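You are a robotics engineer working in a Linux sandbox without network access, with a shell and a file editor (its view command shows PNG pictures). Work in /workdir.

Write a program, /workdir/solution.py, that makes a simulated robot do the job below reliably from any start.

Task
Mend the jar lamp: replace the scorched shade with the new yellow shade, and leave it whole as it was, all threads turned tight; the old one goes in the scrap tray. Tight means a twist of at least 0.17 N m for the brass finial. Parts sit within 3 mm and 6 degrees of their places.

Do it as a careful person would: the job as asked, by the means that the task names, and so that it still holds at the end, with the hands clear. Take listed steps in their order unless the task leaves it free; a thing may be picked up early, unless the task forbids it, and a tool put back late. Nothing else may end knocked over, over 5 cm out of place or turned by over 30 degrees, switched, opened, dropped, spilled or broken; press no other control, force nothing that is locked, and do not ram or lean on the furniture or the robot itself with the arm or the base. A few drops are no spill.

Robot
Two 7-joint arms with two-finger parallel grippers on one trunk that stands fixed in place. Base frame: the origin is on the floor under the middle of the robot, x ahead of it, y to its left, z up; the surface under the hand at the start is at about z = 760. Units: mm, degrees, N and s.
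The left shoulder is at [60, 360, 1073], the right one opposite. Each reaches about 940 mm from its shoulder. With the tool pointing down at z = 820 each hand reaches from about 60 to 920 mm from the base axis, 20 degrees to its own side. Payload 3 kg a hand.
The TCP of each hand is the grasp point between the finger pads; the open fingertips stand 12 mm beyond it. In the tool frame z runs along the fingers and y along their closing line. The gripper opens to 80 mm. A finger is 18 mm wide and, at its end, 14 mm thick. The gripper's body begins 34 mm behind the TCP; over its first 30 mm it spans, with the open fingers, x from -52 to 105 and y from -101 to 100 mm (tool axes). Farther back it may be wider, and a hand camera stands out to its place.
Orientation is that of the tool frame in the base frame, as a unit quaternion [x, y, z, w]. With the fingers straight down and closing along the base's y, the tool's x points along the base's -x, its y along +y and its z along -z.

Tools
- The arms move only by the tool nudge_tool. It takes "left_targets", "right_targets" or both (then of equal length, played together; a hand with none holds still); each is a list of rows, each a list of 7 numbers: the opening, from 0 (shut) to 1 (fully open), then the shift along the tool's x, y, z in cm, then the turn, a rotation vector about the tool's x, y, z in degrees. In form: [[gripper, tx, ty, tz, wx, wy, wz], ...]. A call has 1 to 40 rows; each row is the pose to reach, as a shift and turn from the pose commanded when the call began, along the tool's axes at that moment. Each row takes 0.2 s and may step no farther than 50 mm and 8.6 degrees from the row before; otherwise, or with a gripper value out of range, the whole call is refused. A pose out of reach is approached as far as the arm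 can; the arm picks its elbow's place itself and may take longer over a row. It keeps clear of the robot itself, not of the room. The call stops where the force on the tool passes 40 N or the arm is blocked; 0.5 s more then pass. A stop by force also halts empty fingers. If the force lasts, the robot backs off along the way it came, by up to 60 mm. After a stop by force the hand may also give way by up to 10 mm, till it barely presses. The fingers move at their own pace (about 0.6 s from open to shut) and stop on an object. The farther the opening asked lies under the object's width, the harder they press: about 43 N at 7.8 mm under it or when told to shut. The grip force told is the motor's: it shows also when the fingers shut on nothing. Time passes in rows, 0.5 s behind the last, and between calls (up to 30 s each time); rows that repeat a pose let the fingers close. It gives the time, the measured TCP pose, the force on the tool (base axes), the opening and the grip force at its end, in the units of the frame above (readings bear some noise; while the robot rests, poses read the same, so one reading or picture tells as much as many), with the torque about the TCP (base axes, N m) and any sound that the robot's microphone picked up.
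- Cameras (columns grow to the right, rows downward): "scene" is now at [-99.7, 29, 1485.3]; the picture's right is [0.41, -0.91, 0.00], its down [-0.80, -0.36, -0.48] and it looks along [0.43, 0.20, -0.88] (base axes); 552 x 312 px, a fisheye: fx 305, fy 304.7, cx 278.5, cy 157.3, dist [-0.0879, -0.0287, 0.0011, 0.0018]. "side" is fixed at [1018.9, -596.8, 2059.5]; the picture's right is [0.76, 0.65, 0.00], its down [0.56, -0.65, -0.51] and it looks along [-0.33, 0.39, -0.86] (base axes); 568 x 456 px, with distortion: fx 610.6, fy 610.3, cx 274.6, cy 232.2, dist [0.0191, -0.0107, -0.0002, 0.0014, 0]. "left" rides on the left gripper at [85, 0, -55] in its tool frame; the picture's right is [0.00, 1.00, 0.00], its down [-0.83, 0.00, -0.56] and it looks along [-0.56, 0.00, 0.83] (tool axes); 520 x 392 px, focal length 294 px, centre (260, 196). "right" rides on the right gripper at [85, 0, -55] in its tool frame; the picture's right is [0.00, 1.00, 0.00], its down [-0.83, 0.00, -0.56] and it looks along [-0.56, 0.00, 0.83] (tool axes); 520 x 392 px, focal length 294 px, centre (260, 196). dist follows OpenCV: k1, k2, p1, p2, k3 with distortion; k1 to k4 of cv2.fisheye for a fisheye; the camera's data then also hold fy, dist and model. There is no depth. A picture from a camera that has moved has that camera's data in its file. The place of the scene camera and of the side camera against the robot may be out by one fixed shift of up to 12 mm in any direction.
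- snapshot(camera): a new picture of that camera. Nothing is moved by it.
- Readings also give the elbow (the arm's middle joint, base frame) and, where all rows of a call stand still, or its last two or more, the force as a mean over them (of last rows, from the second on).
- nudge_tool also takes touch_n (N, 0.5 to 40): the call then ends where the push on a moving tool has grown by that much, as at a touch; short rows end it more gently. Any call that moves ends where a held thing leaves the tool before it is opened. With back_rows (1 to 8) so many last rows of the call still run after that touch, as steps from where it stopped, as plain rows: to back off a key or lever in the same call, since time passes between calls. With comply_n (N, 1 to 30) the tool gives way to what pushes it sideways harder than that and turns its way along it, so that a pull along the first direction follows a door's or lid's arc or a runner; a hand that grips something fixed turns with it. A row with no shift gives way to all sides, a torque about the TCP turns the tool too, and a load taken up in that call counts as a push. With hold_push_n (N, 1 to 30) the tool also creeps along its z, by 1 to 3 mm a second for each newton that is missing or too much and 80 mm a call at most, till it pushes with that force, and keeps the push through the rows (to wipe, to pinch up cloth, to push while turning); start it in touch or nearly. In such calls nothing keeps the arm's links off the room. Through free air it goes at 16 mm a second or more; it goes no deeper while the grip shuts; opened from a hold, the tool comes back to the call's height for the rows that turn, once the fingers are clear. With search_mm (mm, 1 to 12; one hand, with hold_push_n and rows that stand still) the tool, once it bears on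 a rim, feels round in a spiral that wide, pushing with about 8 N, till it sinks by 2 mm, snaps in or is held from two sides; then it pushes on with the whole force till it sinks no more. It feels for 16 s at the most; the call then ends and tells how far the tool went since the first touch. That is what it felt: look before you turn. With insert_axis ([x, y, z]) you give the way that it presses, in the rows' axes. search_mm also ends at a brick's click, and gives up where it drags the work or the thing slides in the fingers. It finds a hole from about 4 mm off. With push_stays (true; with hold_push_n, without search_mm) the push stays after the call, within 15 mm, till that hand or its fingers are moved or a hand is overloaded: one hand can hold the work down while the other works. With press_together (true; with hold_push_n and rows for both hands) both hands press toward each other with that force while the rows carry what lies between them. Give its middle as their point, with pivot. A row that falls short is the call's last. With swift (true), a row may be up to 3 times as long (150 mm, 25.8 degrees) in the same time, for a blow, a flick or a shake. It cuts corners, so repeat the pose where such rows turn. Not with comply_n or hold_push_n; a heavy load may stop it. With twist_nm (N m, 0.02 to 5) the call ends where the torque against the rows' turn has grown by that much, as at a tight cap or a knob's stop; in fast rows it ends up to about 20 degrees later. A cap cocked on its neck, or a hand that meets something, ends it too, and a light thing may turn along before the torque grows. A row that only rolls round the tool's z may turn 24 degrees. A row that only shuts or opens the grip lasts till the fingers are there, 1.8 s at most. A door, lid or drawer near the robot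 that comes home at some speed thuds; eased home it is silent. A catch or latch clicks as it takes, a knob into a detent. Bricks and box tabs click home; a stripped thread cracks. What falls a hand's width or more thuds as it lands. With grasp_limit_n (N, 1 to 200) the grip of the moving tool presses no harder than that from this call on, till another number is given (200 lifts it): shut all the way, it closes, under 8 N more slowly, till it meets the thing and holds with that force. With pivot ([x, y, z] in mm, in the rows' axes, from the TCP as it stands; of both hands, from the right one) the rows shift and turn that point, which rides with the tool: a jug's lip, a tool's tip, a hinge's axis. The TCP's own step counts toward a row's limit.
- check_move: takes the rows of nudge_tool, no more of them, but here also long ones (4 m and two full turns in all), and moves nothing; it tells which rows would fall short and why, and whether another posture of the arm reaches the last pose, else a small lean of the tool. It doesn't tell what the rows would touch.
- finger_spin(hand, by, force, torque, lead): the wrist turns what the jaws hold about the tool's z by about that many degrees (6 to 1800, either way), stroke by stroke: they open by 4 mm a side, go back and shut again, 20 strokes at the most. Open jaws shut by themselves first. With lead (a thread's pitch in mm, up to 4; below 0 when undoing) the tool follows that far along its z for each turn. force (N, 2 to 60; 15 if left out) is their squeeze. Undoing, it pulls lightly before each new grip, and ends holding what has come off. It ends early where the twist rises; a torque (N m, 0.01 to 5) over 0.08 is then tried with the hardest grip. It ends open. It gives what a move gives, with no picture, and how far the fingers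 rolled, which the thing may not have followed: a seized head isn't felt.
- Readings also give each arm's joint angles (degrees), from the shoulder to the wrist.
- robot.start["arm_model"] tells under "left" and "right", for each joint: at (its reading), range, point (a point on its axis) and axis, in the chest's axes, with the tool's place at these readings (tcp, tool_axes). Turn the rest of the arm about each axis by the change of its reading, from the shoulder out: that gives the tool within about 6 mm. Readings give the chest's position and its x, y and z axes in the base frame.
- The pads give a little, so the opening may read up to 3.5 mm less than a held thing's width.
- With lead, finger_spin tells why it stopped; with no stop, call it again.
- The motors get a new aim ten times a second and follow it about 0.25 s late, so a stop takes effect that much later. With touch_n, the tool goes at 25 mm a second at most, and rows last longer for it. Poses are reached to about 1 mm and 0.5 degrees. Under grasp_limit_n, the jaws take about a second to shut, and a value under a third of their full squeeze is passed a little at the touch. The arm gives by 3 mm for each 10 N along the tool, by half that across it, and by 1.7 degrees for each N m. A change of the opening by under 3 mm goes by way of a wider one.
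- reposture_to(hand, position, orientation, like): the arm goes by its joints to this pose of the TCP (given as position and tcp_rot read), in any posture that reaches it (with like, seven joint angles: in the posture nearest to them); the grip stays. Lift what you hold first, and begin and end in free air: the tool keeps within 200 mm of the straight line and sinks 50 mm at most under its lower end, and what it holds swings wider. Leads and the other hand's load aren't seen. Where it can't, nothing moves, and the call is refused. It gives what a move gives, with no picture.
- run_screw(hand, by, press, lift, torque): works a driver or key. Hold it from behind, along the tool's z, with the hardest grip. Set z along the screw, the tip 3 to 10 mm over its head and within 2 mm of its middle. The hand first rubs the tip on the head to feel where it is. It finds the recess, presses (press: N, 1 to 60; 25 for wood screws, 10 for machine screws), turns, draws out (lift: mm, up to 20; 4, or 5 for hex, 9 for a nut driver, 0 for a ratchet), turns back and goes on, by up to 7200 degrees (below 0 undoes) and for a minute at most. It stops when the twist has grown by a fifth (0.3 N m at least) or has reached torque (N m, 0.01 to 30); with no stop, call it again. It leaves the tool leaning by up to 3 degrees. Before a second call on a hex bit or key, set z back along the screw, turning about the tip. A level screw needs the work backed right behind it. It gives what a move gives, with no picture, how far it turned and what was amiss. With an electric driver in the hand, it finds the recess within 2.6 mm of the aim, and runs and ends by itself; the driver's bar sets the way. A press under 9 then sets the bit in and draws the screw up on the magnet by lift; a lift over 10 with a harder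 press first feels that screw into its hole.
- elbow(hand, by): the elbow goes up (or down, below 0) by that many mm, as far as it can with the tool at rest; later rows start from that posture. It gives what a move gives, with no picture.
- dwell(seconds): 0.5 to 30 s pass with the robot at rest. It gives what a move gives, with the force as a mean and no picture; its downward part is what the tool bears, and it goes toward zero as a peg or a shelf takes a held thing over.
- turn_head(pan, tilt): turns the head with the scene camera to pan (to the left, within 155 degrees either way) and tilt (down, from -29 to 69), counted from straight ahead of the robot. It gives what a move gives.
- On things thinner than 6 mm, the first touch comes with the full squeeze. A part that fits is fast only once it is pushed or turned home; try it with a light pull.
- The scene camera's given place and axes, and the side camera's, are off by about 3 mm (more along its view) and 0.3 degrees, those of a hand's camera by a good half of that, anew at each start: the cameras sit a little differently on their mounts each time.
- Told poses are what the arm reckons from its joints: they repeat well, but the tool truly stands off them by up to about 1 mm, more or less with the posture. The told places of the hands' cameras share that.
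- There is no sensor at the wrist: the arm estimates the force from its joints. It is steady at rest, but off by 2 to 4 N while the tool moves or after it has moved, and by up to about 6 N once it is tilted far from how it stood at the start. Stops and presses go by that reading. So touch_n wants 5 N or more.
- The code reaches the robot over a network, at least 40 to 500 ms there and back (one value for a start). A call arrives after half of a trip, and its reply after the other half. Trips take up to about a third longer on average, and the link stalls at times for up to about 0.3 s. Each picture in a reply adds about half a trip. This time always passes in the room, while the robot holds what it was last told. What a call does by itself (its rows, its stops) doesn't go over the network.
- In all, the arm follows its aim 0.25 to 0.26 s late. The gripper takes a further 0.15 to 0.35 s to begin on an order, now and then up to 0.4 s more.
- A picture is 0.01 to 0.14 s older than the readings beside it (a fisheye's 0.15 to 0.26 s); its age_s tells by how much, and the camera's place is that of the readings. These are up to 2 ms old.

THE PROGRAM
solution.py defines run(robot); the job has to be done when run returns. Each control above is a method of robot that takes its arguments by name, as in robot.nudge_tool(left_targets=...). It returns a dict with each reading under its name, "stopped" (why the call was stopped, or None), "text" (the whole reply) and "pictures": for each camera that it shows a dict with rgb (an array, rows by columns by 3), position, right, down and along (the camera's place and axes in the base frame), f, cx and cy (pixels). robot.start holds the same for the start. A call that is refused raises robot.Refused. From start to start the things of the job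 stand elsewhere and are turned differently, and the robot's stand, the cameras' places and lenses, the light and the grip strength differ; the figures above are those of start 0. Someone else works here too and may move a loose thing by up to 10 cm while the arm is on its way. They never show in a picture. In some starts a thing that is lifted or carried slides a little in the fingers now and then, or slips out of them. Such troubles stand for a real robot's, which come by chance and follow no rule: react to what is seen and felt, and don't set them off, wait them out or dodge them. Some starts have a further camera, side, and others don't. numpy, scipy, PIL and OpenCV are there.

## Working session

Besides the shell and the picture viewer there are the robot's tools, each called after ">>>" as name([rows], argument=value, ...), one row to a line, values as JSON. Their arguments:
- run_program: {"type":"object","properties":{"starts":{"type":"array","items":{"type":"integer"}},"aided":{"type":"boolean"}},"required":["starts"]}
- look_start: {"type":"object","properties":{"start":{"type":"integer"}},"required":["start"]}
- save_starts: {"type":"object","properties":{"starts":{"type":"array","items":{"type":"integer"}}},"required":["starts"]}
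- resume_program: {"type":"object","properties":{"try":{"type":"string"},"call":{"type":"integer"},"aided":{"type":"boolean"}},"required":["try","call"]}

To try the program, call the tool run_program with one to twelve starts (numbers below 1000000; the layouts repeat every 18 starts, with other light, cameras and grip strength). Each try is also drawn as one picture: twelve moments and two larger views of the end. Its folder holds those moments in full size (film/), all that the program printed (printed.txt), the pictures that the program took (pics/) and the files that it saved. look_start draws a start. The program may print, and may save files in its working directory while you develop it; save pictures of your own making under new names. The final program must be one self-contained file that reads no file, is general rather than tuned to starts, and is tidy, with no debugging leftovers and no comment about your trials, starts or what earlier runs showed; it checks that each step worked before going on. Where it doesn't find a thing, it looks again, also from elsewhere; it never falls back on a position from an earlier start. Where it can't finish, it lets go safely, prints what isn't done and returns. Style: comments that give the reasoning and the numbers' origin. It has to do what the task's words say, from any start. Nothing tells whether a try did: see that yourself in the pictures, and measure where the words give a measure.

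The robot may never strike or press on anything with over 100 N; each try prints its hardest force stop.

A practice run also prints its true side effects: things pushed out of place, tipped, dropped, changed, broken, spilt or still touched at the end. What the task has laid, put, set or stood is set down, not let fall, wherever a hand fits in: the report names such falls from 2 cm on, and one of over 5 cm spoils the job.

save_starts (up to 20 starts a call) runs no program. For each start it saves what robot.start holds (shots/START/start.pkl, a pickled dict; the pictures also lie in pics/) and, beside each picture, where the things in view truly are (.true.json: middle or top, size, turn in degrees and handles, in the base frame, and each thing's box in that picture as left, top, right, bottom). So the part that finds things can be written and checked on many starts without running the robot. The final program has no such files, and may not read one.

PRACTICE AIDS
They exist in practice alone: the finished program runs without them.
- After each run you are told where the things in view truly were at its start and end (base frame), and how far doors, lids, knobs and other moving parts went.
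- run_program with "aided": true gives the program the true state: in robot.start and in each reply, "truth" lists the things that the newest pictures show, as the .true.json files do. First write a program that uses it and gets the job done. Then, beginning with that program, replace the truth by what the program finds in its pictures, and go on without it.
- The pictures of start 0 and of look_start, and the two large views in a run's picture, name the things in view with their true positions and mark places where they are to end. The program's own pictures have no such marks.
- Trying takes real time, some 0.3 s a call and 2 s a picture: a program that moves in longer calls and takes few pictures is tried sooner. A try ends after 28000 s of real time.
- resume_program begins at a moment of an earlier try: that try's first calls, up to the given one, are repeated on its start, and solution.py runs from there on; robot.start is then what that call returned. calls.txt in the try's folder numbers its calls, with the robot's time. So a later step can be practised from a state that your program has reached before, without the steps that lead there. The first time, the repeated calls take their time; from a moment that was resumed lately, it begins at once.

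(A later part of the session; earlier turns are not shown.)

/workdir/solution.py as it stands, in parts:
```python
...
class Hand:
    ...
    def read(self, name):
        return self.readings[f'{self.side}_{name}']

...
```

```bash
cd /workdir && cat build.sh && ./build.sh && cmp solution.py dev/solution_037.py && echo SAME && wc -l solution.py && python3 -c "import ast;ast.parse(open('solution.py').read());print('ok')" && ls
```

```text
#!/bin/bash
cd /workdir
if [ "$1" = dev ]; then cat src/[a-z]_*.py > solution.py; else cat src/[a-y]_*.py > solution.py; fi
python3 -c "import ast;ast.parse(open('solution.py').read())" && wc -l solution.py; python3 -m pyflakes solution.py 2>/dev/null
exit 0
1827 solution.py
SAME
1827 solution.py
ok
build.sh
dev
pics
runs
shots
solution.py
src
start0
v
```

```bash
cd /workdir && grep -n -i -E "open\(|pickle|truth|imwrite|\.save\(|np\.load|start [0-9]|trial|debug|earlier run|practice|TODO|XXX" solution.py; echo ---; grep -n "print(" solution.py
```

```text
---
1763:        print(f'The finial stood a twist of {max(twists):.2f} N m.')
1803:                print(f'Setback: {trouble}.')
1819:            print(f'Done: {steps.pop(0)[0]}.')
1821:        print(f'Stopped, as {reason}. Not done: {"; ".join(name for name, _ in steps)}.')
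1827:        print(f'The hands could not be cleared, as {reason}.')
```

```bash
cd /workdir && sed -n 1,420p solution.py
```

```text
"""Mend the jar lamp: finial off, scorched shade to the tray, yellow shade on, finial tight.

Everything is found with the two hand cameras by fitting the outlines of the parts to the edges
in a picture. Every step begins with empty hands and a look, and ends with a look that checks it,
so a step that meets trouble (a thing moved, slid or slipped) can simply be begun again.

Lengths are in mm, angles in degrees, forces in N and torques in N m, all in the base frame.
"""
from dataclasses import dataclass
from functools import partial
from itertools import chain, product
from typing import NamedTuple

import cv2
import numpy as np
from scipy.spatial.transform import Rotation

# ---- The parts. Sizes are measured from pictures; only the table's height is given by the task.
TABLE = 760.0
SHADE_RADIUS, SHADE_HEIGHT = 71.0, 90.0
RIM_WIRE = 1.7                      # radius of the bound wire that forms either rim
SPOKE_WIRE = 1.5                    # radius of the three spokes
SPOKE_ENDS = ((12.0, -8.4), (69.3, -2.9))   # (radius, height under the top) at hub and at rim
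HUB_RADIUS, HUB_HOLE = 12.2, 3.5
HUB_TOP, HUB_BOTTOM = -8.6, -10.2   # under the shade's top
SADDLE_THICKNESS = 3.0              # the disc on the harp that the hub lies on; as wide as the hub
STUD_RADIUS, STUD_HEIGHT = 3.2, 14.0
LAMP_STEPS = ((54.0, 45.0), (40.0, 60.0), (32.0, 179.0))    # (radius, top): jar, shoulder, harp
NECK_PROFILE = ((8.0, 0.0), (8.0, 15.4))    # the finial, as (radius, height over its base)
HEAD_PROFILE = ((12.25, 15.4), (12.25, 29.3), (7.0, 33.3), (1.0, 35.4))
HEAD_WIDTH = 24.0                   # across the twelve flats
HEAD_GRIP = 25.0                    # TCP over the finial's base: the pads cover its flats
BORE_RADIUS = 3.9
FINIAL_MIDDLE = 20.0                # its centre of mass, from those profiles
# It rests on its base, a flat, its dome's slope or its crown: (tilt, step in which to try yaws).
FINIAL_RESTS = ((0, 360), (90, 20), (143, 40), (180, 360))
THREAD_PITCH, THREAD_TURNS = 1.0, 6.0
TRAY_HALF, TRAY_WALL, TRAY_HEIGHT, TRAY_FLOOR = 100.0, 5.0, 40.0, 4.0

# Heights of a shade's top where it can stand, and of the saddle.
ON_TABLE = TABLE + SHADE_HEIGHT
IN_TRAY = ON_TABLE + TRAY_FLOOR
ON_LAMP = TABLE + 175.0
SADDLE = ON_LAMP + HUB_BOTTOM

UP = np.array([0.0, 0.0, 1.0])


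class Setback(Exception):
    """Something went wrong that a fresh attempt at the step may mend."""


class Hidden(Setback):
    """The loose finial cannot be seen, or cannot be got at."""


class GiveUp(Exception):
    """The job cannot go on."""


def best_first(choices):
    """Tuples that begin with a merit, in its order."""
    return sorted(choices, key=lambda choice: -choice[0])


# ---- Geometry

def unit(v):
    return v / np.maximum(np.linalg.norm(v, axis=-1, keepdims=True), 1e-9)


def wrap(angle, period=360.0):
    return (angle + period / 2) % period - period / 2


def turn(vector):
    return Rotation.from_rotvec(vector, degrees=True).as_matrix()


def turn_vector(matrix):
    return Rotation.from_matrix(matrix).as_rotvec(degrees=True)


def about_z(angle):
    return turn(angle * UP)


def heading(v):
    return float(np.degrees(np.arctan2(v[1], v[0])))


def apart(a, b):
    """Distance in plan."""
    return np.linalg.norm(np.asarray(a)[..., :2] - np.asarray(b)[..., :2], axis=-1)


def at_height(p, z):
    return np.array([p[0], p[1], z])


def box(xs, ys, zs):
    return np.stack(np.meshgrid(xs, ys, zs, indexing='ij'), -1).reshape(-1, 3).astype(float)


def square_grid(half, step, heights=(0.0,)):
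    ticks = np.arange(-half, half + 1e-6, step)
    return box(ticks, ticks, heights)


class Pose(NamedTuple):
    """A frame: origin p, axes as the columns of R."""
    p: np.ndarray
    R: np.ndarray

    def __matmul__(self, other):
        return Pose(self.p + self.R @ other.p, self.R @ other.R)

    def inverse(self):
        return Pose(-self.R.T @ self.p, self.R.T)

    def place(self, points):
        return np.asarray(points) @ self.R.T + self.p

    def shifted(self, by):
        return Pose(self.p + by, self.R)

    @property
    def yaw(self):
        return heading(self.R[:, 0])

    @property
    def tilt(self):
        return float(np.degrees(np.arccos(np.clip(self.R[2, 2], -1, 1))))


def upright(p, yaw=0.0):
    return Pose(np.array(p, float), about_z(yaw))


# ---- Outlines: what a part's edges are, seen from an eye given in the part's own frame.
# Each gives points on the edges and the edges' directions there.

def circle(radius, z, count):
    angles = np.linspace(0, 2 * np.pi, count, endpoint=False)
    cos, sin = np.cos(angles), np.sin(angles)
    return np.c_[radius * cos, radius * sin, np.full(count, z)], np.c_[-sin, cos, 0 * cos]


def lathe(profile, lift=0.0):
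    return np.vstack([circle(radius, z + lift, 36)[0] for radius, z in profile])


def joined(*outlines):
    return tuple(np.vstack(part) for part in zip(*outlines))


def only(outline, keep):
    return outline[0][keep], outline[1][keep]


def wire_edges(line, radius, eye):
    """Both edges of a round wire along the line."""
    points, tangents = line
    aside = unit(np.cross(tangents, points - eye)) * radius
    return joined((points + aside, tangents), (points - aside, tangents))


class Silhouette:
    """The common outline of some convex pieces. Edges of brass on brass are too faint to use."""

    def __init__(self, pieces, eye):
        self.eye = eye
        ahead = unit(pieces[0].mean(0) - eye)
        across = unit(np.cross(ahead, np.eye(3)[np.abs(ahead).argmin()]))
        self.axes = np.array([across, np.cross(ahead, across), ahead])
        self.loops = [piece[cv2.convexHull(self.flat(piece), returnPoints=False)[:, 0]]
                      for piece in pieces]

    def flat(self, points):
        local = (points - self.eye) @ self.axes.T
        return (1000 * local[:, :2] / np.maximum(local[:, 2:], 1)).astype(np.float32)

    def covers(self, points, but=None):
        spots = self.flat(points)
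        covered = np.zeros(len(points), bool)
        for loop in self.loops:
            if loop is not but:
                corners = self.flat(loop)
                sides, to = np.roll(corners, -1, 0) - corners, spots[:, None] - corners
                covered |= (sides[:, 0] * to[..., 1] > sides[:, 1] * to[..., 0]).all(1)
        return covered

    def edges(self, spacing):
        found = []
        for loop in self.loops:
            sides = np.roll(loop, -1, 0) - loop
            lengths = np.linalg.norm(np.cross(sides, self.axes[2]), axis=1)
            ends = np.cumsum(lengths)
            marks = np.arange(spacing / 2, ends[-1], spacing)
            i = np.searchsorted(ends, marks)
            points = loop[i] + sides[i] * (1 - (ends[i] - marks) / lengths[i])[:, None]
            found.append(only((points, unit(sides[i])), ~self.covers(points, but=loop)))
        return joined(*found)


FINIAL_PIECES = [lathe(HEAD_PROFILE), lathe(NECK_PROFILE)]
CAP_PIECE, SHOULDER_PIECE = lathe(HEAD_PROFILE[1:]), lathe(HEAD_PROFILE[:1])
LAMP_TOP_PIECES = [lathe([(HUB_RADIUS, 0), (HUB_RADIUS, -SADDLE_THICKNESS)]),
                   lathe([(STUD_RADIUS, 0), (STUD_RADIUS, STUD_HEIGHT - 1),
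                          (STUD_RADIUS - 1, STUD_HEIGHT)])]
HUB_PIECE = lathe([(HUB_RADIUS, HUB_TOP), (HUB_RADIUS, HUB_BOTTOM)])
RIM_LINE = circle(SHADE_RADIUS - RIM_WIRE, -RIM_WIRE, 96)
ROUGH_RIM = joined(circle(SHADE_RADIUS, -RIM_WIRE, 20), circle(SHADE_RADIUS - 2 * RIM_WIRE, 0, 21))


def spoke_lines():
    hub, rim = (np.array([radius, 0, z]) for radius, z in SPOKE_ENDS)
    points = hub + np.linspace(0.08, 0.9, 20)[:, None] * (rim - hub)
    tangents = np.tile(unit(rim - hub), (len(points), 1))
    return joined(*[(points @ about_z(a).T, tangents @ about_z(a).T) for a in (0, 120, 240)])


SPOKE_LINES = spoke_lines()


def finial_outline(eye):
    """Frame: the middle of its base, z up its axis. Its dark bore shows from below."""
    bore = circle(BORE_RADIUS, 0, 20 * (unit(eye)[2] < -0.3))
    return joined(Silhouette(FINIAL_PIECES, eye).edges(1.0), bore)


def cap_outline(eye):
    """All that shows from above of a finial on the table, as its sides mirror the wood."""
    return Silhouette([CAP_PIECE], eye).edges(1.0)


def neck_outline(eye):
    """The same, if it stands on its head."""
    return joined(Silhouette([SHOULDER_PIECE, FINIAL_PIECES[1]], eye).edges(1.0),
                  circle(BORE_RADIUS, 0, 24))


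def saddle_outline(eye):
    """Frame: the foot of the stud."""
    return Silhouette(LAMP_TOP_PIECES, eye).edges(1.0)


def shade_outline(eye, on_lamp=False, gap=None):
    """Frame: the middle of its top, z up, x along a spoke. gap: from the hub up to the finial."""
    pieces = [HUB_PIECE]
    if on_lamp:
        pieces += [piece + HUB_BOTTOM * UP for piece in LAMP_TOP_PIECES]
    if gap is not None:
        pieces += [piece + (HUB_TOP + gap) * UP for piece in FINIAL_PIECES]
    middle = Silhouette(pieces, eye)
    spokes = wire_edges(SPOKE_LINES, SPOKE_WIRE, eye)
    parts = [wire_edges(RIM_LINE, RIM_WIRE, eye), middle.edges(1.5),
             only(spokes, ~middle.covers(spokes[0]))]
    if not on_lamp:
        parts.append(circle(HUB_HOLE, HUB_TOP, 12))
    # The lower rim shows from inside, through the top, and from outside where it faces the eye.
    low = circle(SHADE_RADIUS - RIM_WIRE, RIM_WIRE - SHADE_HEIGHT, 72)
    points, tangents = wire_edges(low, RIM_WIRE, eye)
    inner = apart(points, 0 * UP) < SHADE_RADIUS - RIM_WIRE
    at_top = points + (eye - points) * points[:, 2:] / (points[:, 2:] - eye[2])
    through_top = (apart(at_top, 0 * UP) < SHADE_RADIUS - 7) & ~middle.covers(points)
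    facing = ((eye - points)[:, :2] * points[:, :2]).sum(1) > 7 * SHADE_RADIUS
    parts.append(only((points, tangents), np.where(inner, through_top, facing)))
    return joined(*parts)


def tray_lines(half, count):
    """The straight stretches of a square, without the tray's round corners."""
    along = np.linspace(-0.8, 0.8, count) * TRAY_HALF
    points = np.c_[np.full(count, half), along, 0 * along]
    tangents = np.tile([0.0, 1.0, 0.0], (count, 1))
    return joined(*[(points @ about_z(a).T, tangents @ about_z(a).T) for a in range(0, 360, 90)])


TRAY_PIECE = np.vstack([tray_lines(TRAY_HALF, 2)[0],
                        tray_lines(TRAY_HALF, 2)[0] - TRAY_HEIGHT * UP])


def tray_outline(eye):
    """Frame: the middle of its rim."""
    return joined(Silhouette([TRAY_PIECE], eye).edges(5.0), tray_lines(TRAY_HALF - TRAY_WALL, 20))


# ---- Pictures

class View:
    """One picture of a hand camera, with what is needed to hold outlines against it."""

    def __init__(self, picture, eye, in_the_way):
        self.eye = eye
        self.axes = np.array([picture['right'], picture['down'], picture['along']], float)
        self.focal = picture['f']
        self.centre = np.array([picture['cx'], picture['cy']]) - 0.5    # pixels count from 0
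        # Logarithms make an edge as strong in shadow as in the sun; 12 levels tame the grain.
        rgb = cv2.GaussianBlur(np.asarray(picture['rgb'], np.float32), (0, 0), 0.6)
        red, green, blue = np.moveaxis(np.log(rgb + 12), 2, 0)
        self.light, self.yellow, self.red = (red + green + blue) / 3, green - blue, red - green
        self.colour = np.dstack([self.light, self.yellow, self.red])
        # Brass has a yellow of 0.7 to 1.3, wood of 0.2 to 0.5 with as much red, the floor no red.
        self.brass = np.clip(np.minimum(self.yellow - 0.35, self.yellow - self.red - 0.1) / 0.3,
                             0, 1) * (self.red > -0.05)
        self.shine = np.maximum(self.brass, self.light > 5.3)      # brass, or a glint on it
        self.wood = (self.red > 0.14) & (self.red < 0.65) & (self.yellow < 0.7) & (self.light < 5.1)
        self.dark = self.light < 3.9
        self.pale = (abs(self.yellow - 0.1) < 0.22) & (abs(self.red - 0.05) < 0.17) & ~self.dark
        self.grey = (abs(self.yellow - 0.05) < 0.15) & (abs(self.red) < 0.2) & (self.light > 3.7)
        self.blue = (self.red < -0.12) & (self.yellow < 0.05)
        self.clear = np.zeros(self.light.shape, np.float32)
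        self.clear[3:-3, 3:-3] = 1
        for piece in in_the_way:
            corners = np.clip(self.project(piece), -5000, 5000).round().astype(np.int32)
            cv2.fillConvexPoly(self.clear, cv2.convexHull(corners), 0)
        self._gradients = {}

    def project(self, points):
        local = (points - self.eye) @ self.axes.T
        return local[..., :2] / np.maximum(local[..., 2:], 1) * self.focal + self.centre

    def on_plane(self, pixels, z):
        rays = np.c_[(pixels - self.centre) / self.focal, np.ones(len(pixels))] @ self.axes
        return self.eye + rays * ((z - self.eye[2]) / np.minimum(rays[:, 2], -1e-3))[:, None]

    def pixels_per_mm(self, point):
        return self.focal / max(np.linalg.norm(point - self.eye), 1)

    @staticmethod
    def sample(image, pixels):
        """Interpolated values of the image; zero outside it."""
        flat = pixels.reshape(-1, 2).astype(np.float32)
        rows = np.pad(flat, ((0, 1024 - len(flat) % 1024), (0, 0))).reshape(-1, 1024, 2)
        values = cv2.remap(image.astype(np.float32, copy=False), rows, None, cv2.INTER_LINEAR)
        return values.reshape(-1, *image.shape[2:])[:len(flat)].reshape(
            pixels.shape[:-1] + image.shape[2:])

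    def sees(self, points):
        return self.sample(self.clear, self.project(points)) > 0.5

    def mean(self, image, points):
        """The image's mean over those of the points that are in sight."""
        seen = self.sees(points)
        return (self.sample(image, self.project(points)) * seen).sum(-1) / (seen.sum(-1) + 1e-6)

    def normals(self, points, tangents):
        pixels = self.project(points)
        along = unit(self.project(points + 0.1 * tangents) - pixels)
        return pixels, np.stack([-along[..., 1], along[..., 0]], -1)

    def edge_score(self, points, tangents, blur):
        """From 0 to 1: how well edges in the picture run along the outline (on the last axis)."""
        if blur not in self._gradients:
            down, right = np.gradient(cv2.GaussianBlur(self.colour, (0, 0), blur), axis=(0, 1))
            products = [(a * b).sum(2) for a, b in ((right, right), (right, down), (down, down))]
            self._gradients[blur] = np.dstack(products + [self.clear]) * self.clear[..., None]
        pixels, normals = self.normals(points, tangents)
        xx, xy, yy, seen = np.moveaxis(self.sample(self._gradients[blur], pixels), -1, 0)
        nx, ny = normals[..., 0], normals[..., 1]
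        across = np.maximum(xx * nx * nx + 2 * xy * nx * ny + yy * ny * ny, 0)
        # Grain and edges that merely cross the outline change along it as well, and so drop out.
        edge = np.maximum(np.sqrt(across) - 1.5 * np.sqrt(np.maximum(xx + yy - across, 0)), 0)
        edge *= np.hypot(1, blur)
        # An outline that is more than half out of sight can't earn the full score.
        return (edge / (edge + 0.04)).sum(-1) / np.maximum(seen.sum(-1), seen.shape[-1] / 2)

    def nearest_edges(self, pixels, normals, span):
        """How far along each normal the best edge within span pixels lies, and its weight."""
        steps = np.arange(-span - 1, span + 1.01, 0.5)
        beside = np.array([-1.2, 0, 1.2])[:, None] * (normals[:, None, None, ::-1] * [1, -1])
        spots = pixels[:, None, None] + steps[:, None, None] * normals[:, None, None] + beside
        profile = self.sample(self.colour, spots).mean(2)
        slope = np.linalg.norm(profile[:, 2:] - profile[:, :-2], axis=2)
        before, here, after, steps = slope[:, :-2], slope[:, 1:-1], slope[:, 2:], steps[2:-2]
        merit = here * (here >= before) * (here > after) * np.exp(-0.5 * (steps / span / 0.6) ** 2)
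        best = np.arange(len(pixels)), merit.argmax(1)
        a, b, c = before[best], here[best], after[best]
        offsets = steps[best[1]] + 0.25 * (a - c) / np.minimum(a - 2 * b + c, -1e-6)
        weights = b * b / (b * b + 0.05 ** 2) * (merit[best] > 0) * self.sample(self.clear, pixels)
        return np.where(weights > 0, offsets, 0), weights

    def outline(self, shape, pose):
        points, tangents = shape(pose.inverse().place(self.eye))
        return pose.place(points), tangents @ pose.R.T

    def score(self, shape, pose):
        return float(self.edge_score(*self.outline(shape, pose), 0.6))

    def slide(self, shape, pose, shifts, blur):
        """The pose, moved by the one of the shifts that lays the outline best on the edges."""
        points, tangents = self.outline(shape, pose)
        scores = self.edge_score(points + shifts[:, None], tangents, blur)
        return pose.shifted(shifts[scores.argmax()])

    def fit(self, shape, pose, slack, spans=(3, 2, 2, 1.5, 1.5)):
        """Robust least squares onto the edges. slack: how far the pose may be off in x, y, z
        (mm) and about them (degrees)."""
        start, prior = pose, 1 / np.square(slack)
        for span in spans:
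            points, tangents = self.outline(shape, pose)
            pixels, normals = self.normals(points, tangents)
            offsets, weights = self.nearest_edges(pixels, normals, span)
            motions = [*np.eye(3), *(np.radians(np.cross(a, points - pose.p)) for a in np.eye(3))]
            slopes = np.stack([((self.project(points + motion / 100) - pixels) * normals).sum(1)
                               for motion in motions], 1) * 100
            gone = np.r_[pose.p - start.p, turn_vector(pose.R @ start.R.T)]
            step = np.zeros(6)
            for _ in range(4):
                trust = weights / (1 + ((offsets - slopes @ step) / (0.35 * span)) ** 2)
                step = np.linalg.solve(slopes.T @ (slopes * trust[:, None]) + np.diag(prior),
                                       slopes.T @ (trust * offsets) - prior * gone)
            pose = Pose(pose.p + step[:3], turn(step[3:]) @ pose.R)
        return pose

    def lattice(self, z, step):
        """The points of a level grid over the work area that are in sight."""
        points = square_grid(800, step, [z]) + [600, 0, 0]
        points = points[np.abs(points[:, 0] - 650) < 400]
```

```bash
cd /workdir && ls runs | tail -20; ls runs/* -d | tail -16 | while read d; do echo $d; ls $d | head -12; done 2>/dev/null | tail -60
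```

```text
034_start431
034_start432
034_start433
034_start434
034_start435
035_start426
036_start426
037_start436
037_start437
037_start438
037_start439
037_start440
037_start441
037_start442
037_start443
037_start444
037_start445
037_start446
037_start447
038_start443
film
film.png
pics
printed.txt
solution.py
runs/037_start442
calls.txt
film
film.png
pics
printed.txt
solution.py
runs/037_start443
calls.txt
film
film.png
pics
printed.txt
solution.py
runs/037_start444
calls.txt
film
film.png
pics
printed.txt
solution.py
runs/037_start445
calls.txt
film
film.png
pics
printed.txt
solution.py
runs/037_start446
calls.txt
film
film.png
pics
printed.txt
solution.py
runs/037_start447
calls.txt
film
film.png
pics
printed.txt
solution.py
runs/038_start443
calls.txt
film
film.png
log.txt
pics
printed.txt
solution.py
view_000.pkl
view_001.pkl
view_002.pkl
view_003.pkl
view_004.pkl
```

```bash
cd /workdir && sed -n 420,900p solution.py
```

```text
        points = points[np.abs(points[:, 0] - 650) < 400]
        return points[self.sees(points)]


def peaks(points, scores, spacing, count):
    """Indices of the best scores whose points lie at least spacing apart."""
    scores, found = np.array(scores, float), []
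    while len(found) < count and len(scores) and scores.max() > 0:
        found.append(scores.argmax())
        scores[np.linalg.norm(points - points[found[-1]], axis=1) < spacing] = 0
    return found


def lattice_scores(view, places, line, blur):
    """The edge score of an outline at each of the places, in batches that bound the memory."""
    batches = np.array_split(places, len(places) // 4000 + 1)
    return np.concatenate([view.edge_score(line[0] + batch[:, None], line[1], blur)
                           for batch in batches])


def blur_for(view, point):
    """A blur that lets an edge be 2.5 mm off at that point."""
    return float(np.clip(np.round(2.5 * view.pixels_per_mm(point)), 1, 4))


# ---- Finding the parts. Each finder gives (evidence, pose) pairs. Real parts have an evidence of
# 0.6 and more, clutter and shadows one of 0.45 at the most.

SURE = 0.52
LIKELY = 0.38                               # enough for a part that is found just where it was
FREE = (9, 9, 9, 9, 9, 9)                   # slack of a fit in all six ways
LEVEL = (9, 9, 9, 0.01, 0.01, 9)            # ... of a thing that is known to stand level
RESTING = (9, 9, 0.05, 0.01, 0.01, 9)       # ... and whose height is known as well


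def sure(found):
    return best_first(pair for pair in found if pair[0] > SURE)


def shade_evidence(view, shape, pose):
    # Rim and spokes must both be there: a bowl has no spokes, the harp has no rim.
    weaker = min(view.score(partial(wire_edges, line, wire), pose)
                 for line, wire in ((RIM_LINE, RIM_WIRE), (SPOKE_LINES, SPOKE_WIRE)))
    # The hub's colour counts little, as it glints white in the sun. The lining is always pale.
    hub = view.mean(view.brass, pose.place(circle(8, HUB_TOP, 12)[0]))
    wall = lathe([(SHADE_RADIUS - 3, z) for z in (-10, -25, -40)])
    eye = pose.inverse().place(view.eye)
    at_top = wall + (eye - wall) * wall[:, 2:] / (wall[:, 2:] - eye[2])
    lining = view.mean(view.pale, pose.place(wall[apart(at_top, 0 * UP) < SHADE_RADIUS - 8]))
    return (view.score(shape, pose) + weaker) / 2 + 0.1 * hub - 0.5 * max(0.75 - lining, 0)


def wall_yellowness(view, pose):
    """The share of a shade's outside that is yellow: a third and more of the new one's."""
    wall = lathe([(SHADE_RADIUS, z) for z in (-20, -45, -70)])
    eye = pose.inverse().place(view.eye)
    facing = wall[:, :2] @ eye[:2] > SHADE_RADIUS ** 2
    return view.mean(view.brass, pose.place(wall[facing]))


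def settle_shade(view, guess, shape, slack=FREE):
    """The shade that lies within a few mm and degrees of the guess."""
    pose = view.slide(shape, guess, square_grid(4, 1, range(-8, 9, 2)), blur_for(view, guess.p) / 2)
    pose = view.fit(shape, view.fit(shape, pose, slack, (5, 4, 3)), slack)
    return shade_evidence(view, shape, pose), pose


def best_spoke_yaw(view, pose):
    """The shade's pose, turned about its axis so that the spokes lie on brass lines."""
    turns = [Pose(pose.p, pose.R @ about_z(angle)) for angle in np.arange(-60, 60, 2.0)]
    spokes = partial(wire_edges, SPOKE_LINES, SPOKE_WIRE)
    blur = blur_for(view, pose.p) / 2
    return max(turns, key=lambda turned: view.edge_score(*view.outline(spokes, turned), blur)
               + view.mean(view.brass, turned.place(SPOKE_LINES[0])))


def shade_by_rim(view, guess, shape, slack):
    """First the rim, then the spokes, then the whole."""
    pose = view.fit(partial(wire_edges, RIM_LINE, RIM_WIRE), guess, slack, (6, 4, 3))
    return settle_shade(view, best_spoke_yaw(view, pose), shape, slack)


def find_shades(view, z, shape):
    """Upright shades whose top is about at that height."""
    places = view.lattice(z, 4)
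    blur = blur_for(view, view.on_plane(view.centre[None], z)[0])
    found = []
    for i in peaks(places, lattice_scores(view, places, ROUGH_RIM, blur), 12, 6):
        evidence, pose = shade_by_rim(view, upright(places[i]), shape, LEVEL)
        # A circle of another size fits only at a wrong height; 8 mm are the camera's own error.
        found.append((evidence - 0.01 * max(abs(pose.p[2] - z) - 8, 0), pose))
    return found


def find_tray(view):
    """Squares of the tray's size that are grey in the corners, which a shade leaves free."""
    places = view.lattice(TABLE + TRAY_HEIGHT, 6)
    places = places[view.mean(view.grey, places[:, None] + circle(88, 0, 16)[0]) > 0.3]
    squares = []
    for yaw in range(0, 90, 5):
        line = [part @ about_z(yaw).T for part in tray_lines(TRAY_HALF - TRAY_WALL / 2, 8)]
        scores = lattice_scores(view, places, line, 1.5)
        squares += [(scores[i], upright(places[i], yaw)) for i in peaks(places, scores, 20, 2)]
    found = []
    for _, pose in best_first(squares)[:8]:
        pose = view.slide(tray_outline, pose, square_grid(21, 3), 1.0)
        pose = view.fit(tray_outline, pose, (9, 9, 2, 0.01, 0.01, 9), (5, 4, 3, 2))
        inside = view.mean(view.grey, pose.place(tray_lines(TRAY_HALF - 14, 2)[0]))
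        outside = view.mean(view.grey, pose.place(tray_lines(TRAY_HALF + 14, 5)[0]))
        whole = view.sees(pose.place(tray_lines(TRAY_HALF, 5)[0])).mean()
        found.append((view.score(tray_outline, pose) - 0.5 * max(0.7 - inside, 0)
                      - 0.5 * max(outside - 0.4, 0) - max(0.7 - whole, 0), pose))
    return found


def brass_spots(view, z, count, white=False):
    """Places at that height with the most brass around them, and less of it farther out.
    white: a glint counts as brass, even with no yellow beside it."""
    places, colour = view.lattice(z, 4), view.shine if white else view.brass
    brass, shine, outer = (view.mean(image, places[:, None] + circle(radius, 0, 8)[0])
                           for image, radius in ((colour, 7), (view.shine, 7), (colour, 26)))
    return places[peaks(places, np.minimum(shine, 2 * brass) - outer - 0.15, 20, count)]


def find_fallen_shades(view):
    """Shades at any height and lean, with no part under the table: a rim around a hub."""
    found = find_shades(view, ON_TABLE, shade_outline) + find_shades(view, ON_LAMP, shade_outline)
    spots = [pose.place(HUB_TOP * UP) for evidence, pose in found if evidence > LIKELY]
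    leans = turn(square_grid(36, 6))
    points, tangents = (part @ leans.transpose(0, 2, 1)
                        for part in (ROUGH_RIM[0] - HUB_TOP * UP, ROUGH_RIM[1]))
    for spot in chain(spots, *(brass_spots(view, ON_TABLE + 30, 8, white) for white in (0, 1))):
        hubs = np.vstack([view.on_plane(view.project(spot)[None], z)
                          for z in np.arange(ON_TABLE - 15, ON_LAMP + 15, 6)])
        scores = view.edge_score(hubs[:, None, None] + points, tangents, blur_for(view, spot))
        for i in peaks(leans[:, :, 2], scores.max(0), 0.25, 3):     # leans 15 degrees apart
            guess = Pose(hubs[scores[:, i].argmax()] - HUB_TOP * leans[i, :, 2], leans[i])
            found.append(shade_by_rim(view, guess, shade_outline, FREE))
    foot = circle(SHADE_RADIUS, -SHADE_HEIGHT, 12)[0]
    return [pair for pair in found if pair[1].place(foot)[:, 2].min() > TABLE - 12]


def settle_saddle(view, guess, within):
    """The lamp's bare top within so many mm of the guess."""
    pose = view.slide(saddle_outline, guess, square_grid(within, 1), blur_for(view, guess.p) / 2)
    pose = view.fit(saddle_outline, pose, RESTING)
    # The blue jar lies straight under it, and shows around the bulb.
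    jar = at_height(pose.p, TABLE + 65) + lathe([(30, 0), (42, -10)])
    return view.score(saddle_outline, pose) - max(0.25 - view.mean(view.blue, jar), 0), pose


def find_saddle(view):
    return [settle_saddle(view, upright(spot), 8) for spot in brass_spots(view, SADDLE, 6)]


def finial_evidence(view, shape, pose, loose=False):
    """It shines within its outline, in a yellow that isn't greenish. A loose one must also be
    wholly in sight, with no more of that yellow around it but mostly the table or the tray."""
    points = view.outline(shape, pose)[0]
    points = points[np.linalg.norm(points - pose.p, axis=1) > BORE_RADIUS + 1]  # not the bore's
    middle = points.mean(0)
    inside = np.vstack([middle + scale * (points - middle) for scale in (0.35, 0.7)])
    brass = view.mean(view.brass, inside)
    redness = view.mean(view.red * view.brass, inside) / max(brass, 0.01)
    lacks = [0.75 - view.mean(view.shine, inside), 0.35 - brass, 3 * (0.18 - redness)]
    if loose:
        outside = middle + (1.3 + 0.17 / view.pixels_per_mm(middle)) * (points - middle)
        plain = (view.red > 0.14) | ((view.dark | view.grey) & (view.light < 5.3))
        lacks += [0.9 - view.sees(points).mean(), 0.6 * (0.65 - view.mean(plain, outside)),
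                  view.mean(view.brass * (view.red > 0.1), outside) - 0.1]
    return view.score(shape, pose) - np.maximum(lacks, 0).sum()


def settle_finial(view, guess, within):
    """The loose finial within so many mm of the guess."""
    shapes, found = [], []
    if not 10 < guess.tilt < 170:
        shapes.append(cap_outline if guess.tilt < 90 else neck_outline)
    if not shapes or unit(view.eye - guess.p)[2] < 0.6:
        shapes.append(finial_outline)       # from low down its sides show, unless they are hidden
    for shape in shapes:
        pose = view.slide(shape, guess, square_grid(within, 1.5), blur_for(view, guess.p) / 2)
        pose = view.fit(shape, pose, RESTING)
        found.append((finial_evidence(view, shape, pose, loose=True), pose))
    return best_first(found)[0]


def finial_at_rest(spot, attitude):
    """Its pose when it rests in that attitude with its middle over the spot."""
    lowest = (np.vstack(FINIAL_PIECES) @ attitude[2]).min()
    return Pose(spot - at_height(FINIAL_MIDDLE * attitude[:, 2], lowest), attitude)


def settle_resting_finial(view, spot):
    """The finial in each way that it can rest, with its middle about over the spot."""
    return [settle_finial(view, finial_at_rest(spot, about_z(yaw) @ turn([0, tilt, 0])), 9)
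            for tilt, step in FINIAL_RESTS for yaw in range(0, 360, step)]


def find_finial(view, floor):
    """The finial on a floor of that height, standing or fallen."""
    found = []
    for spot in brass_spots(view, floor + FINIAL_MIDDLE, 10):
        # What shines is the cap of one that stands, and else about its middle.
        cap, middle = (view.on_plane(view.project(spot)[None], floor + z)[0] for z in (30, 12))
        found.append(settle_finial(view, upright(at_height(cap, floor)), 9))
        found += settle_resting_finial(view, at_height(middle, floor))
    return found


def find_finial_in_hand(view, hand, guess):
    """The finial's pose between the fingers, along whose pads it may have slid. To be believed,
    a pose that is swung round between them has to fit plainly better."""
    head = guess.place(HEAD_GRIP * UP)
    found = [(LIKELY, guess)]
    for angle in range(0, 360, 15):
        pose = Pose(head, turn(angle * hand.R[:, 1])) @ guess.shifted(-head)
        shifts = box(range(-6, 7, 2) if angle else [0], [0], np.arange(-16, 4, 0.5)) @ hand.R.T
        pose = view.slide(finial_outline, pose, shifts, 1.0)
        pose = view.fit(finial_outline, pose, (0.3, 0.3, 2, 1, 1, 1))
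        found.append((view.score(finial_outline, pose) - 0.1 * bool(angle), pose))
    return best_first(found)[0][1]


def find_finial_on_stud(view, shade):
    """The finial's pose over that shade's hub; None if it isn't there. The hub has 2 mm of play
    on the stud. Across the view that can be measured; along it, it looks like a height."""
    seated = shade @ upright(HUB_TOP * UP)
    shifts = box([0], np.arange(-2.5, 3, 0.5), np.arange(-1, 14, 0.5))
    pose = view.slide(finial_outline, seated, shifts @ about_z(heading(shade.p - view.eye)).T, 1.0)
    pose = view.fit(finial_outline, pose, (0.5, 0.5, 9, 0.01, 0.01, 0.01))
    return pose if finial_evidence(view, finial_outline, pose) > 0.33 else None


class TableMap:
    """Where bare table top has been seen, on a grid."""
    STEP = 5.0

    def __init__(self):
        xs, ys = np.arange(250, 1050, self.STEP), np.arange(-800, 800, self.STEP)
        self.cells = np.stack(np.meshgrid(xs, ys, [TABLE], indexing='ij'), -1)[:, :, 0]
        self.wood = np.zeros(self.cells.shape[:2], bool)
        self.shadow = self.wood.copy()

    def add(self, view):
        pixels, seen = view.project(self.cells), view.sees(self.cells)
        self.wood |= seen & (view.sample(view.wood, pixels) > 0.5)
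        self.shadow |= seen & (view.sample(view.dark, pixels) > 0.5)

    def vacate(self, p, radius):
        self.wood |= apart(self.cells, p) < radius

    def is_bare(self, points):
        """Whether all of the points lie over places where nothing but the table was seen."""
        i, j = np.clip((points - self.cells[0, 0])[:, :2] // self.STEP, 0,
                       np.array(self.wood.shape) - 1).astype(int).T
        return (self.wood | self.shadow)[i, j].all()

    def room(self):
        """For each cell, the distance to the nearest thing or edge, and that to the edge alone."""
        # The top is the hull of the broad wooden patches, without the legs that show below it.
        broad = cv2.morphologyEx(self.wood.astype(np.uint8), cv2.MORPH_OPEN, np.ones((11, 11)))
        top = np.zeros_like(broad)
        if broad.any():
            cv2.fillConvexPoly(top, cv2.convexHull(cv2.findNonZero(broad)), 1)
        free = cv2.medianBlur(top & (self.wood | self.shadow), 3)
        return [cv2.distanceTransform(np.pad(area, 1), cv2.DIST_L2, 5)[1:-1, 1:-1].ravel()
                * self.STEP for area in (free, top)]


# ---- The arms. A hand's frame is the tool's, turned so that z points back from the fingertips
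# and x the way its camera looks: with the fingers straight down, its pose is simply upright.

FLIP = np.diag([-1.0, 1.0, -1.0])
CAMERA_MOUNT = np.array([-85.0, 0.0, 55.0])
FULL_OPENING = 80.0
# From the arm model: the wrist's centre lies 207 mm over the TCP and 88 mm nearer the shoulder,
# and gets 719 mm from it at full stretch. The last joint turns 164 degrees either way.
WRIST_UP, WRIST_BACK, STRETCH, WRIST_RANGE = 207.0, 88.0, 717.0, 155.0
TOUCH = 6.0                         # N; the force reading wanders by up to 4 N on the move


def finger_pieces(width):
    """Both fingers as convex pieces: the pad's end, and the wider part behind it."""
    pieces = []
    for side in (-1, 1):
        def section(half, inner, outer, z):
            return box((-half, half), side * (width / 2 + np.array([inner, outer])), [z])
        pieces += [np.vstack([section(10, 0, 15, -9), section(10, 0, 15, 10)]),
                   np.vstack([section(10, 4, 15, 8), section(12, 14, 30, 36)])]
    return pieces


# Points on the gripper, measured from pictures: its flat body, the block and the camera on either
# side of that, the flange, and the flange's lobe.
GRIPPER_POINTS = np.vstack([
    box((-21, 21), np.linspace(-101, 101, 15), [34]),
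    box((-32, 32), np.linspace(-101, 101, 15), (70, 103)),
    box([52], (-18, 0, 18), (42, 82)),
    box([-88], (-22, 0, 22), [46]), box([-105], (-22, 0, 22), (60, 82)),
    lathe([(48, 107), (55, 160), (60, 220)]),
    box([88], (-25, 0, 25), (107, 135)) @ about_z(45).T])
WRIST_POINTS = lathe([(0, -65), (46, -46), (65, 0)])


class Hand:
    def __init__(self, robot, side, readings):
        self.robot, self.side, self.readings = robot, side, readings
        self.outward = 1 if side == 'left' else -1
        self.shoulder = np.array([60.0, 360.0 * self.outward, 1073.0])
        self.opening = FULL_OPENING
        self.mount, self.calibrated = CAMERA_MOUNT, False
        self.load = self.held = None        # the part that it carries, and its pose in the hand
        self.idle = np.zeros(4)             # what force and twist read with no load
        self.twists = []                    # the readings in tightening, since that was measured

    def read(self, name):
        return self.readings[f'{self.side}_{name}']

    @property
    def pose(self):
        return Pose(np.array(self.read('position'), float),
                    Rotation.from_quat(self.read('tcp_rot')).as_matrix() @ FLIP)

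    @property
    def width(self):
        return self.read('gripper_width')

    @property
    def strain(self):
        """The force on the hand and, last, the twist about the vertical."""
        return np.array([*self.read('force'), self.read('torque')[2]]) - self.idle

    def take(self, part, pose):
        """Notes that the fingers have shut on the part, which has that pose."""
        self.load, self.held, part.dropped = part, self.pose.inverse() @ pose, False

    # -- Reach

    def bearing(self, p):
        return heading(p - self.shoulder)

    def wrist(self, pose):
        """The last joint's angle from the middle of its range, at that pose."""
        return wrap(pose.yaw - self.bearing(pose.p) + 45 * self.outward)

    def above(self, p, wrist):
        """The upright pose at p with the last joint at that angle."""
        return upright(p, wrist + self.bearing(p) - 45 * self.outward)

    def wrist_centre(self, pose):
        shoulder = pose.inverse().place(self.shoulder)
        return pose.place(WRIST_UP * UP + WRIST_BACK * unit(at_height(shoulder, 0)))

    def body(self, pose, opening):
        """Points all over the hand and its wrist, at that pose."""
        tips = box((-9, 9), np.array([0, 14, -opening, -opening - 14]) + opening / 2, [-12])
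        return np.vstack([pose.place(np.vstack([GRIPPER_POINTS, tips, *finger_pieces(opening)])),
                          self.wrist_centre(pose) + WRIST_POINTS])

    def to_spare(self, pose):
        """How much farther out the hand could be, in that attitude and at that height."""
        arm = self.wrist_centre(pose) - self.shoulder
        return np.sqrt(max(STRETCH ** 2 - arm[2] ** 2, 0)) - np.hypot(*arm[:2])

    def reaches(self, pose, short=0.0):
        return self.to_spare(pose) >= -short and abs(self.wrist(pose)) <= WRIST_RANGE

    def nearest(self, pose):
        """The pose, drawn toward the shoulder as far as the reach demands."""
        outward = unit(at_height(pose.p - self.shoulder, 0))
        return pose.shifted(min(self.to_spare(pose), 0) * outward)

    # -- Moves. Each gives the reason why the robot stopped it, or None.

    def call(self, control, **arguments):
        """Every call that takes time goes through here, so a lost load is noticed at once."""
        try:
            self.readings.update(control(**arguments))
        except self.robot.Refused as refusal:
            raise Setback(f'a call was refused: {refusal}') from None
        # A spoke keeps the fingers 3 mm apart; on nothing they shut all the way.
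        stopped = self.readings['stopped']
        if self.load and (self.width < 1.2 or 'left the tool' in (stopped or '')):
            part, self.load = self.load, None
            part.pose, part.dropped = self.pose @ self.held, True
            raise Setback(f'the {part.name} has left the fingers')
        return stopped

    def rows(self, steps):
        """steps: (shift, turn vector) pairs in the hand's frame, from where it is now."""
        rows = [np.r_[self.opening / FULL_OPENING, FLIP @ shift / 10, FLIP @ angle].tolist()
                for shift, angle in steps]
        return {f'{self.side}_targets': rows}

    def nudge(self, steps, **options):
        return self.call(self.robot.nudge_tool, **self.rows(steps), **options)

    def path(self, goal, pace):
        """Poses on a straight line, pace mm apart; the wrist turns the way its range allows."""
        start = self.pose
        sweep = (self.wrist(goal) + self.bearing(goal.p)
                 - self.wrist(start) - self.bearing(start.p))
        lean = turn_vector(start.R.T @ about_z(-sweep) @ goal.R)
        count = 1 + int(max(np.linalg.norm(goal.p - start.p) / pace,
                            (abs(sweep) + np.linalg.norm(lean)) / 7.5))
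        return [Pose(start.p + share * (goal.p - start.p),
                     about_z(share * sweep) @ start.R @ turn(share * lean))
                for share in np.arange(1, count + 1) / count]

    def steps_to(self, poses):
        steps = [self.pose.inverse() @ pose for pose in poses]
        return [(step.p, turn_vector(step.R)) for step in steps]

    def can_go(self, goal):
        """Asks the robot: a hand that leans far meets limits that reaches() doesn't know."""
        rows = self.rows(self.steps_to(self.path(goal, 40.0)[::-3][::-1]))
        return 'fall short' not in self.robot.check_move(**rows)['text']

    def move(self, goal, pace=40.0, **options):
        path = self.path(goal, pace)
        for first in range(0, len(path), 22):       # 22 rows stay under half a turn
            stopped = self.nudge(self.steps_to(path[first:first + 22]), **options)
            if stopped:
                return stopped
        return None

    def roll(self, angle, pace=23.0, after_lift=0.0, **options):
        """About its own z, pace degrees a row; counter-clockwise seen from above."""
        angles = np.linspace(0, angle, 1 + int(np.ceil(abs(angle) / pace)))[0 if after_lift else 1:]
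        return self.nudge([(after_lift * UP, part * UP) for part in angles], **options)

    def stay(self, rows=1, **options):
        return self.nudge([(0 * UP, 0 * UP)] * rows, **options)

    def rest(self, seconds=0.5):
        self.call(self.robot.dwell, seconds=seconds)

    def set_fingers(self, opening):
        if abs(opening - self.opening) > 1 or self.width < opening - 2:
            self.opening = opening
            self.stay()

    def tare(self):
        """The readings are off by a part that goes with the posture (up to 0.25 N m) and one that
        is new after every move (about 0.07 N m). The mean over some moves finds the first."""
        samples = []
        for _ in range(10):
            self.roll(-1)
            samples.append(self.strain)
        self.idle, self.twists = self.idle + np.mean(samples, 0), []

    def bear_down(self, angle=0.0):
        """Rolls by a small angle while it pushes what it grips onto the table, to keep that from
        turning along. Half of the grip force is as much as the pads carry besides a twist.
        A force from the side would rock a tall thing onto its edge, where it turns easily;
        so the hand gives way to that, by a little less than the arm's 0.15 mm a newton."""
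        aside = self.pose.R.T @ at_height(0.1 * self.strain, 0)
        self.nudge([(aside, share * angle * UP) for share in (1 / 3, 2 / 3, 1)], push_stays=True,
                   hold_push_n=float(np.clip(self.read('grip_force') / 2, 8, 18)))

    def ease_off(self):
        """Ends a push, which would else drive the hand down as the fingers open."""
        self.stay(3, hold_push_n=2)

    # -- Moves that must go through

    def go(self, goal, pace=40.0):
        """Through free air."""
        stopped = self.move(self.nearest(goal), pace)
        if stopped:
            raise Setback(f'the {self.side} hand was stopped: {stopped}')

    def go_exactly(self, goal, pace=15.0):
        """A move lands up to 1 mm off, differently each time; a poor landing is tried again."""
        for _ in range(3):
            self.go(goal, pace)
            if np.linalg.norm(self.nearest(goal).p - self.pose.p) < 0.8:
                break

    def rise(self, z, pace=25.0):
```

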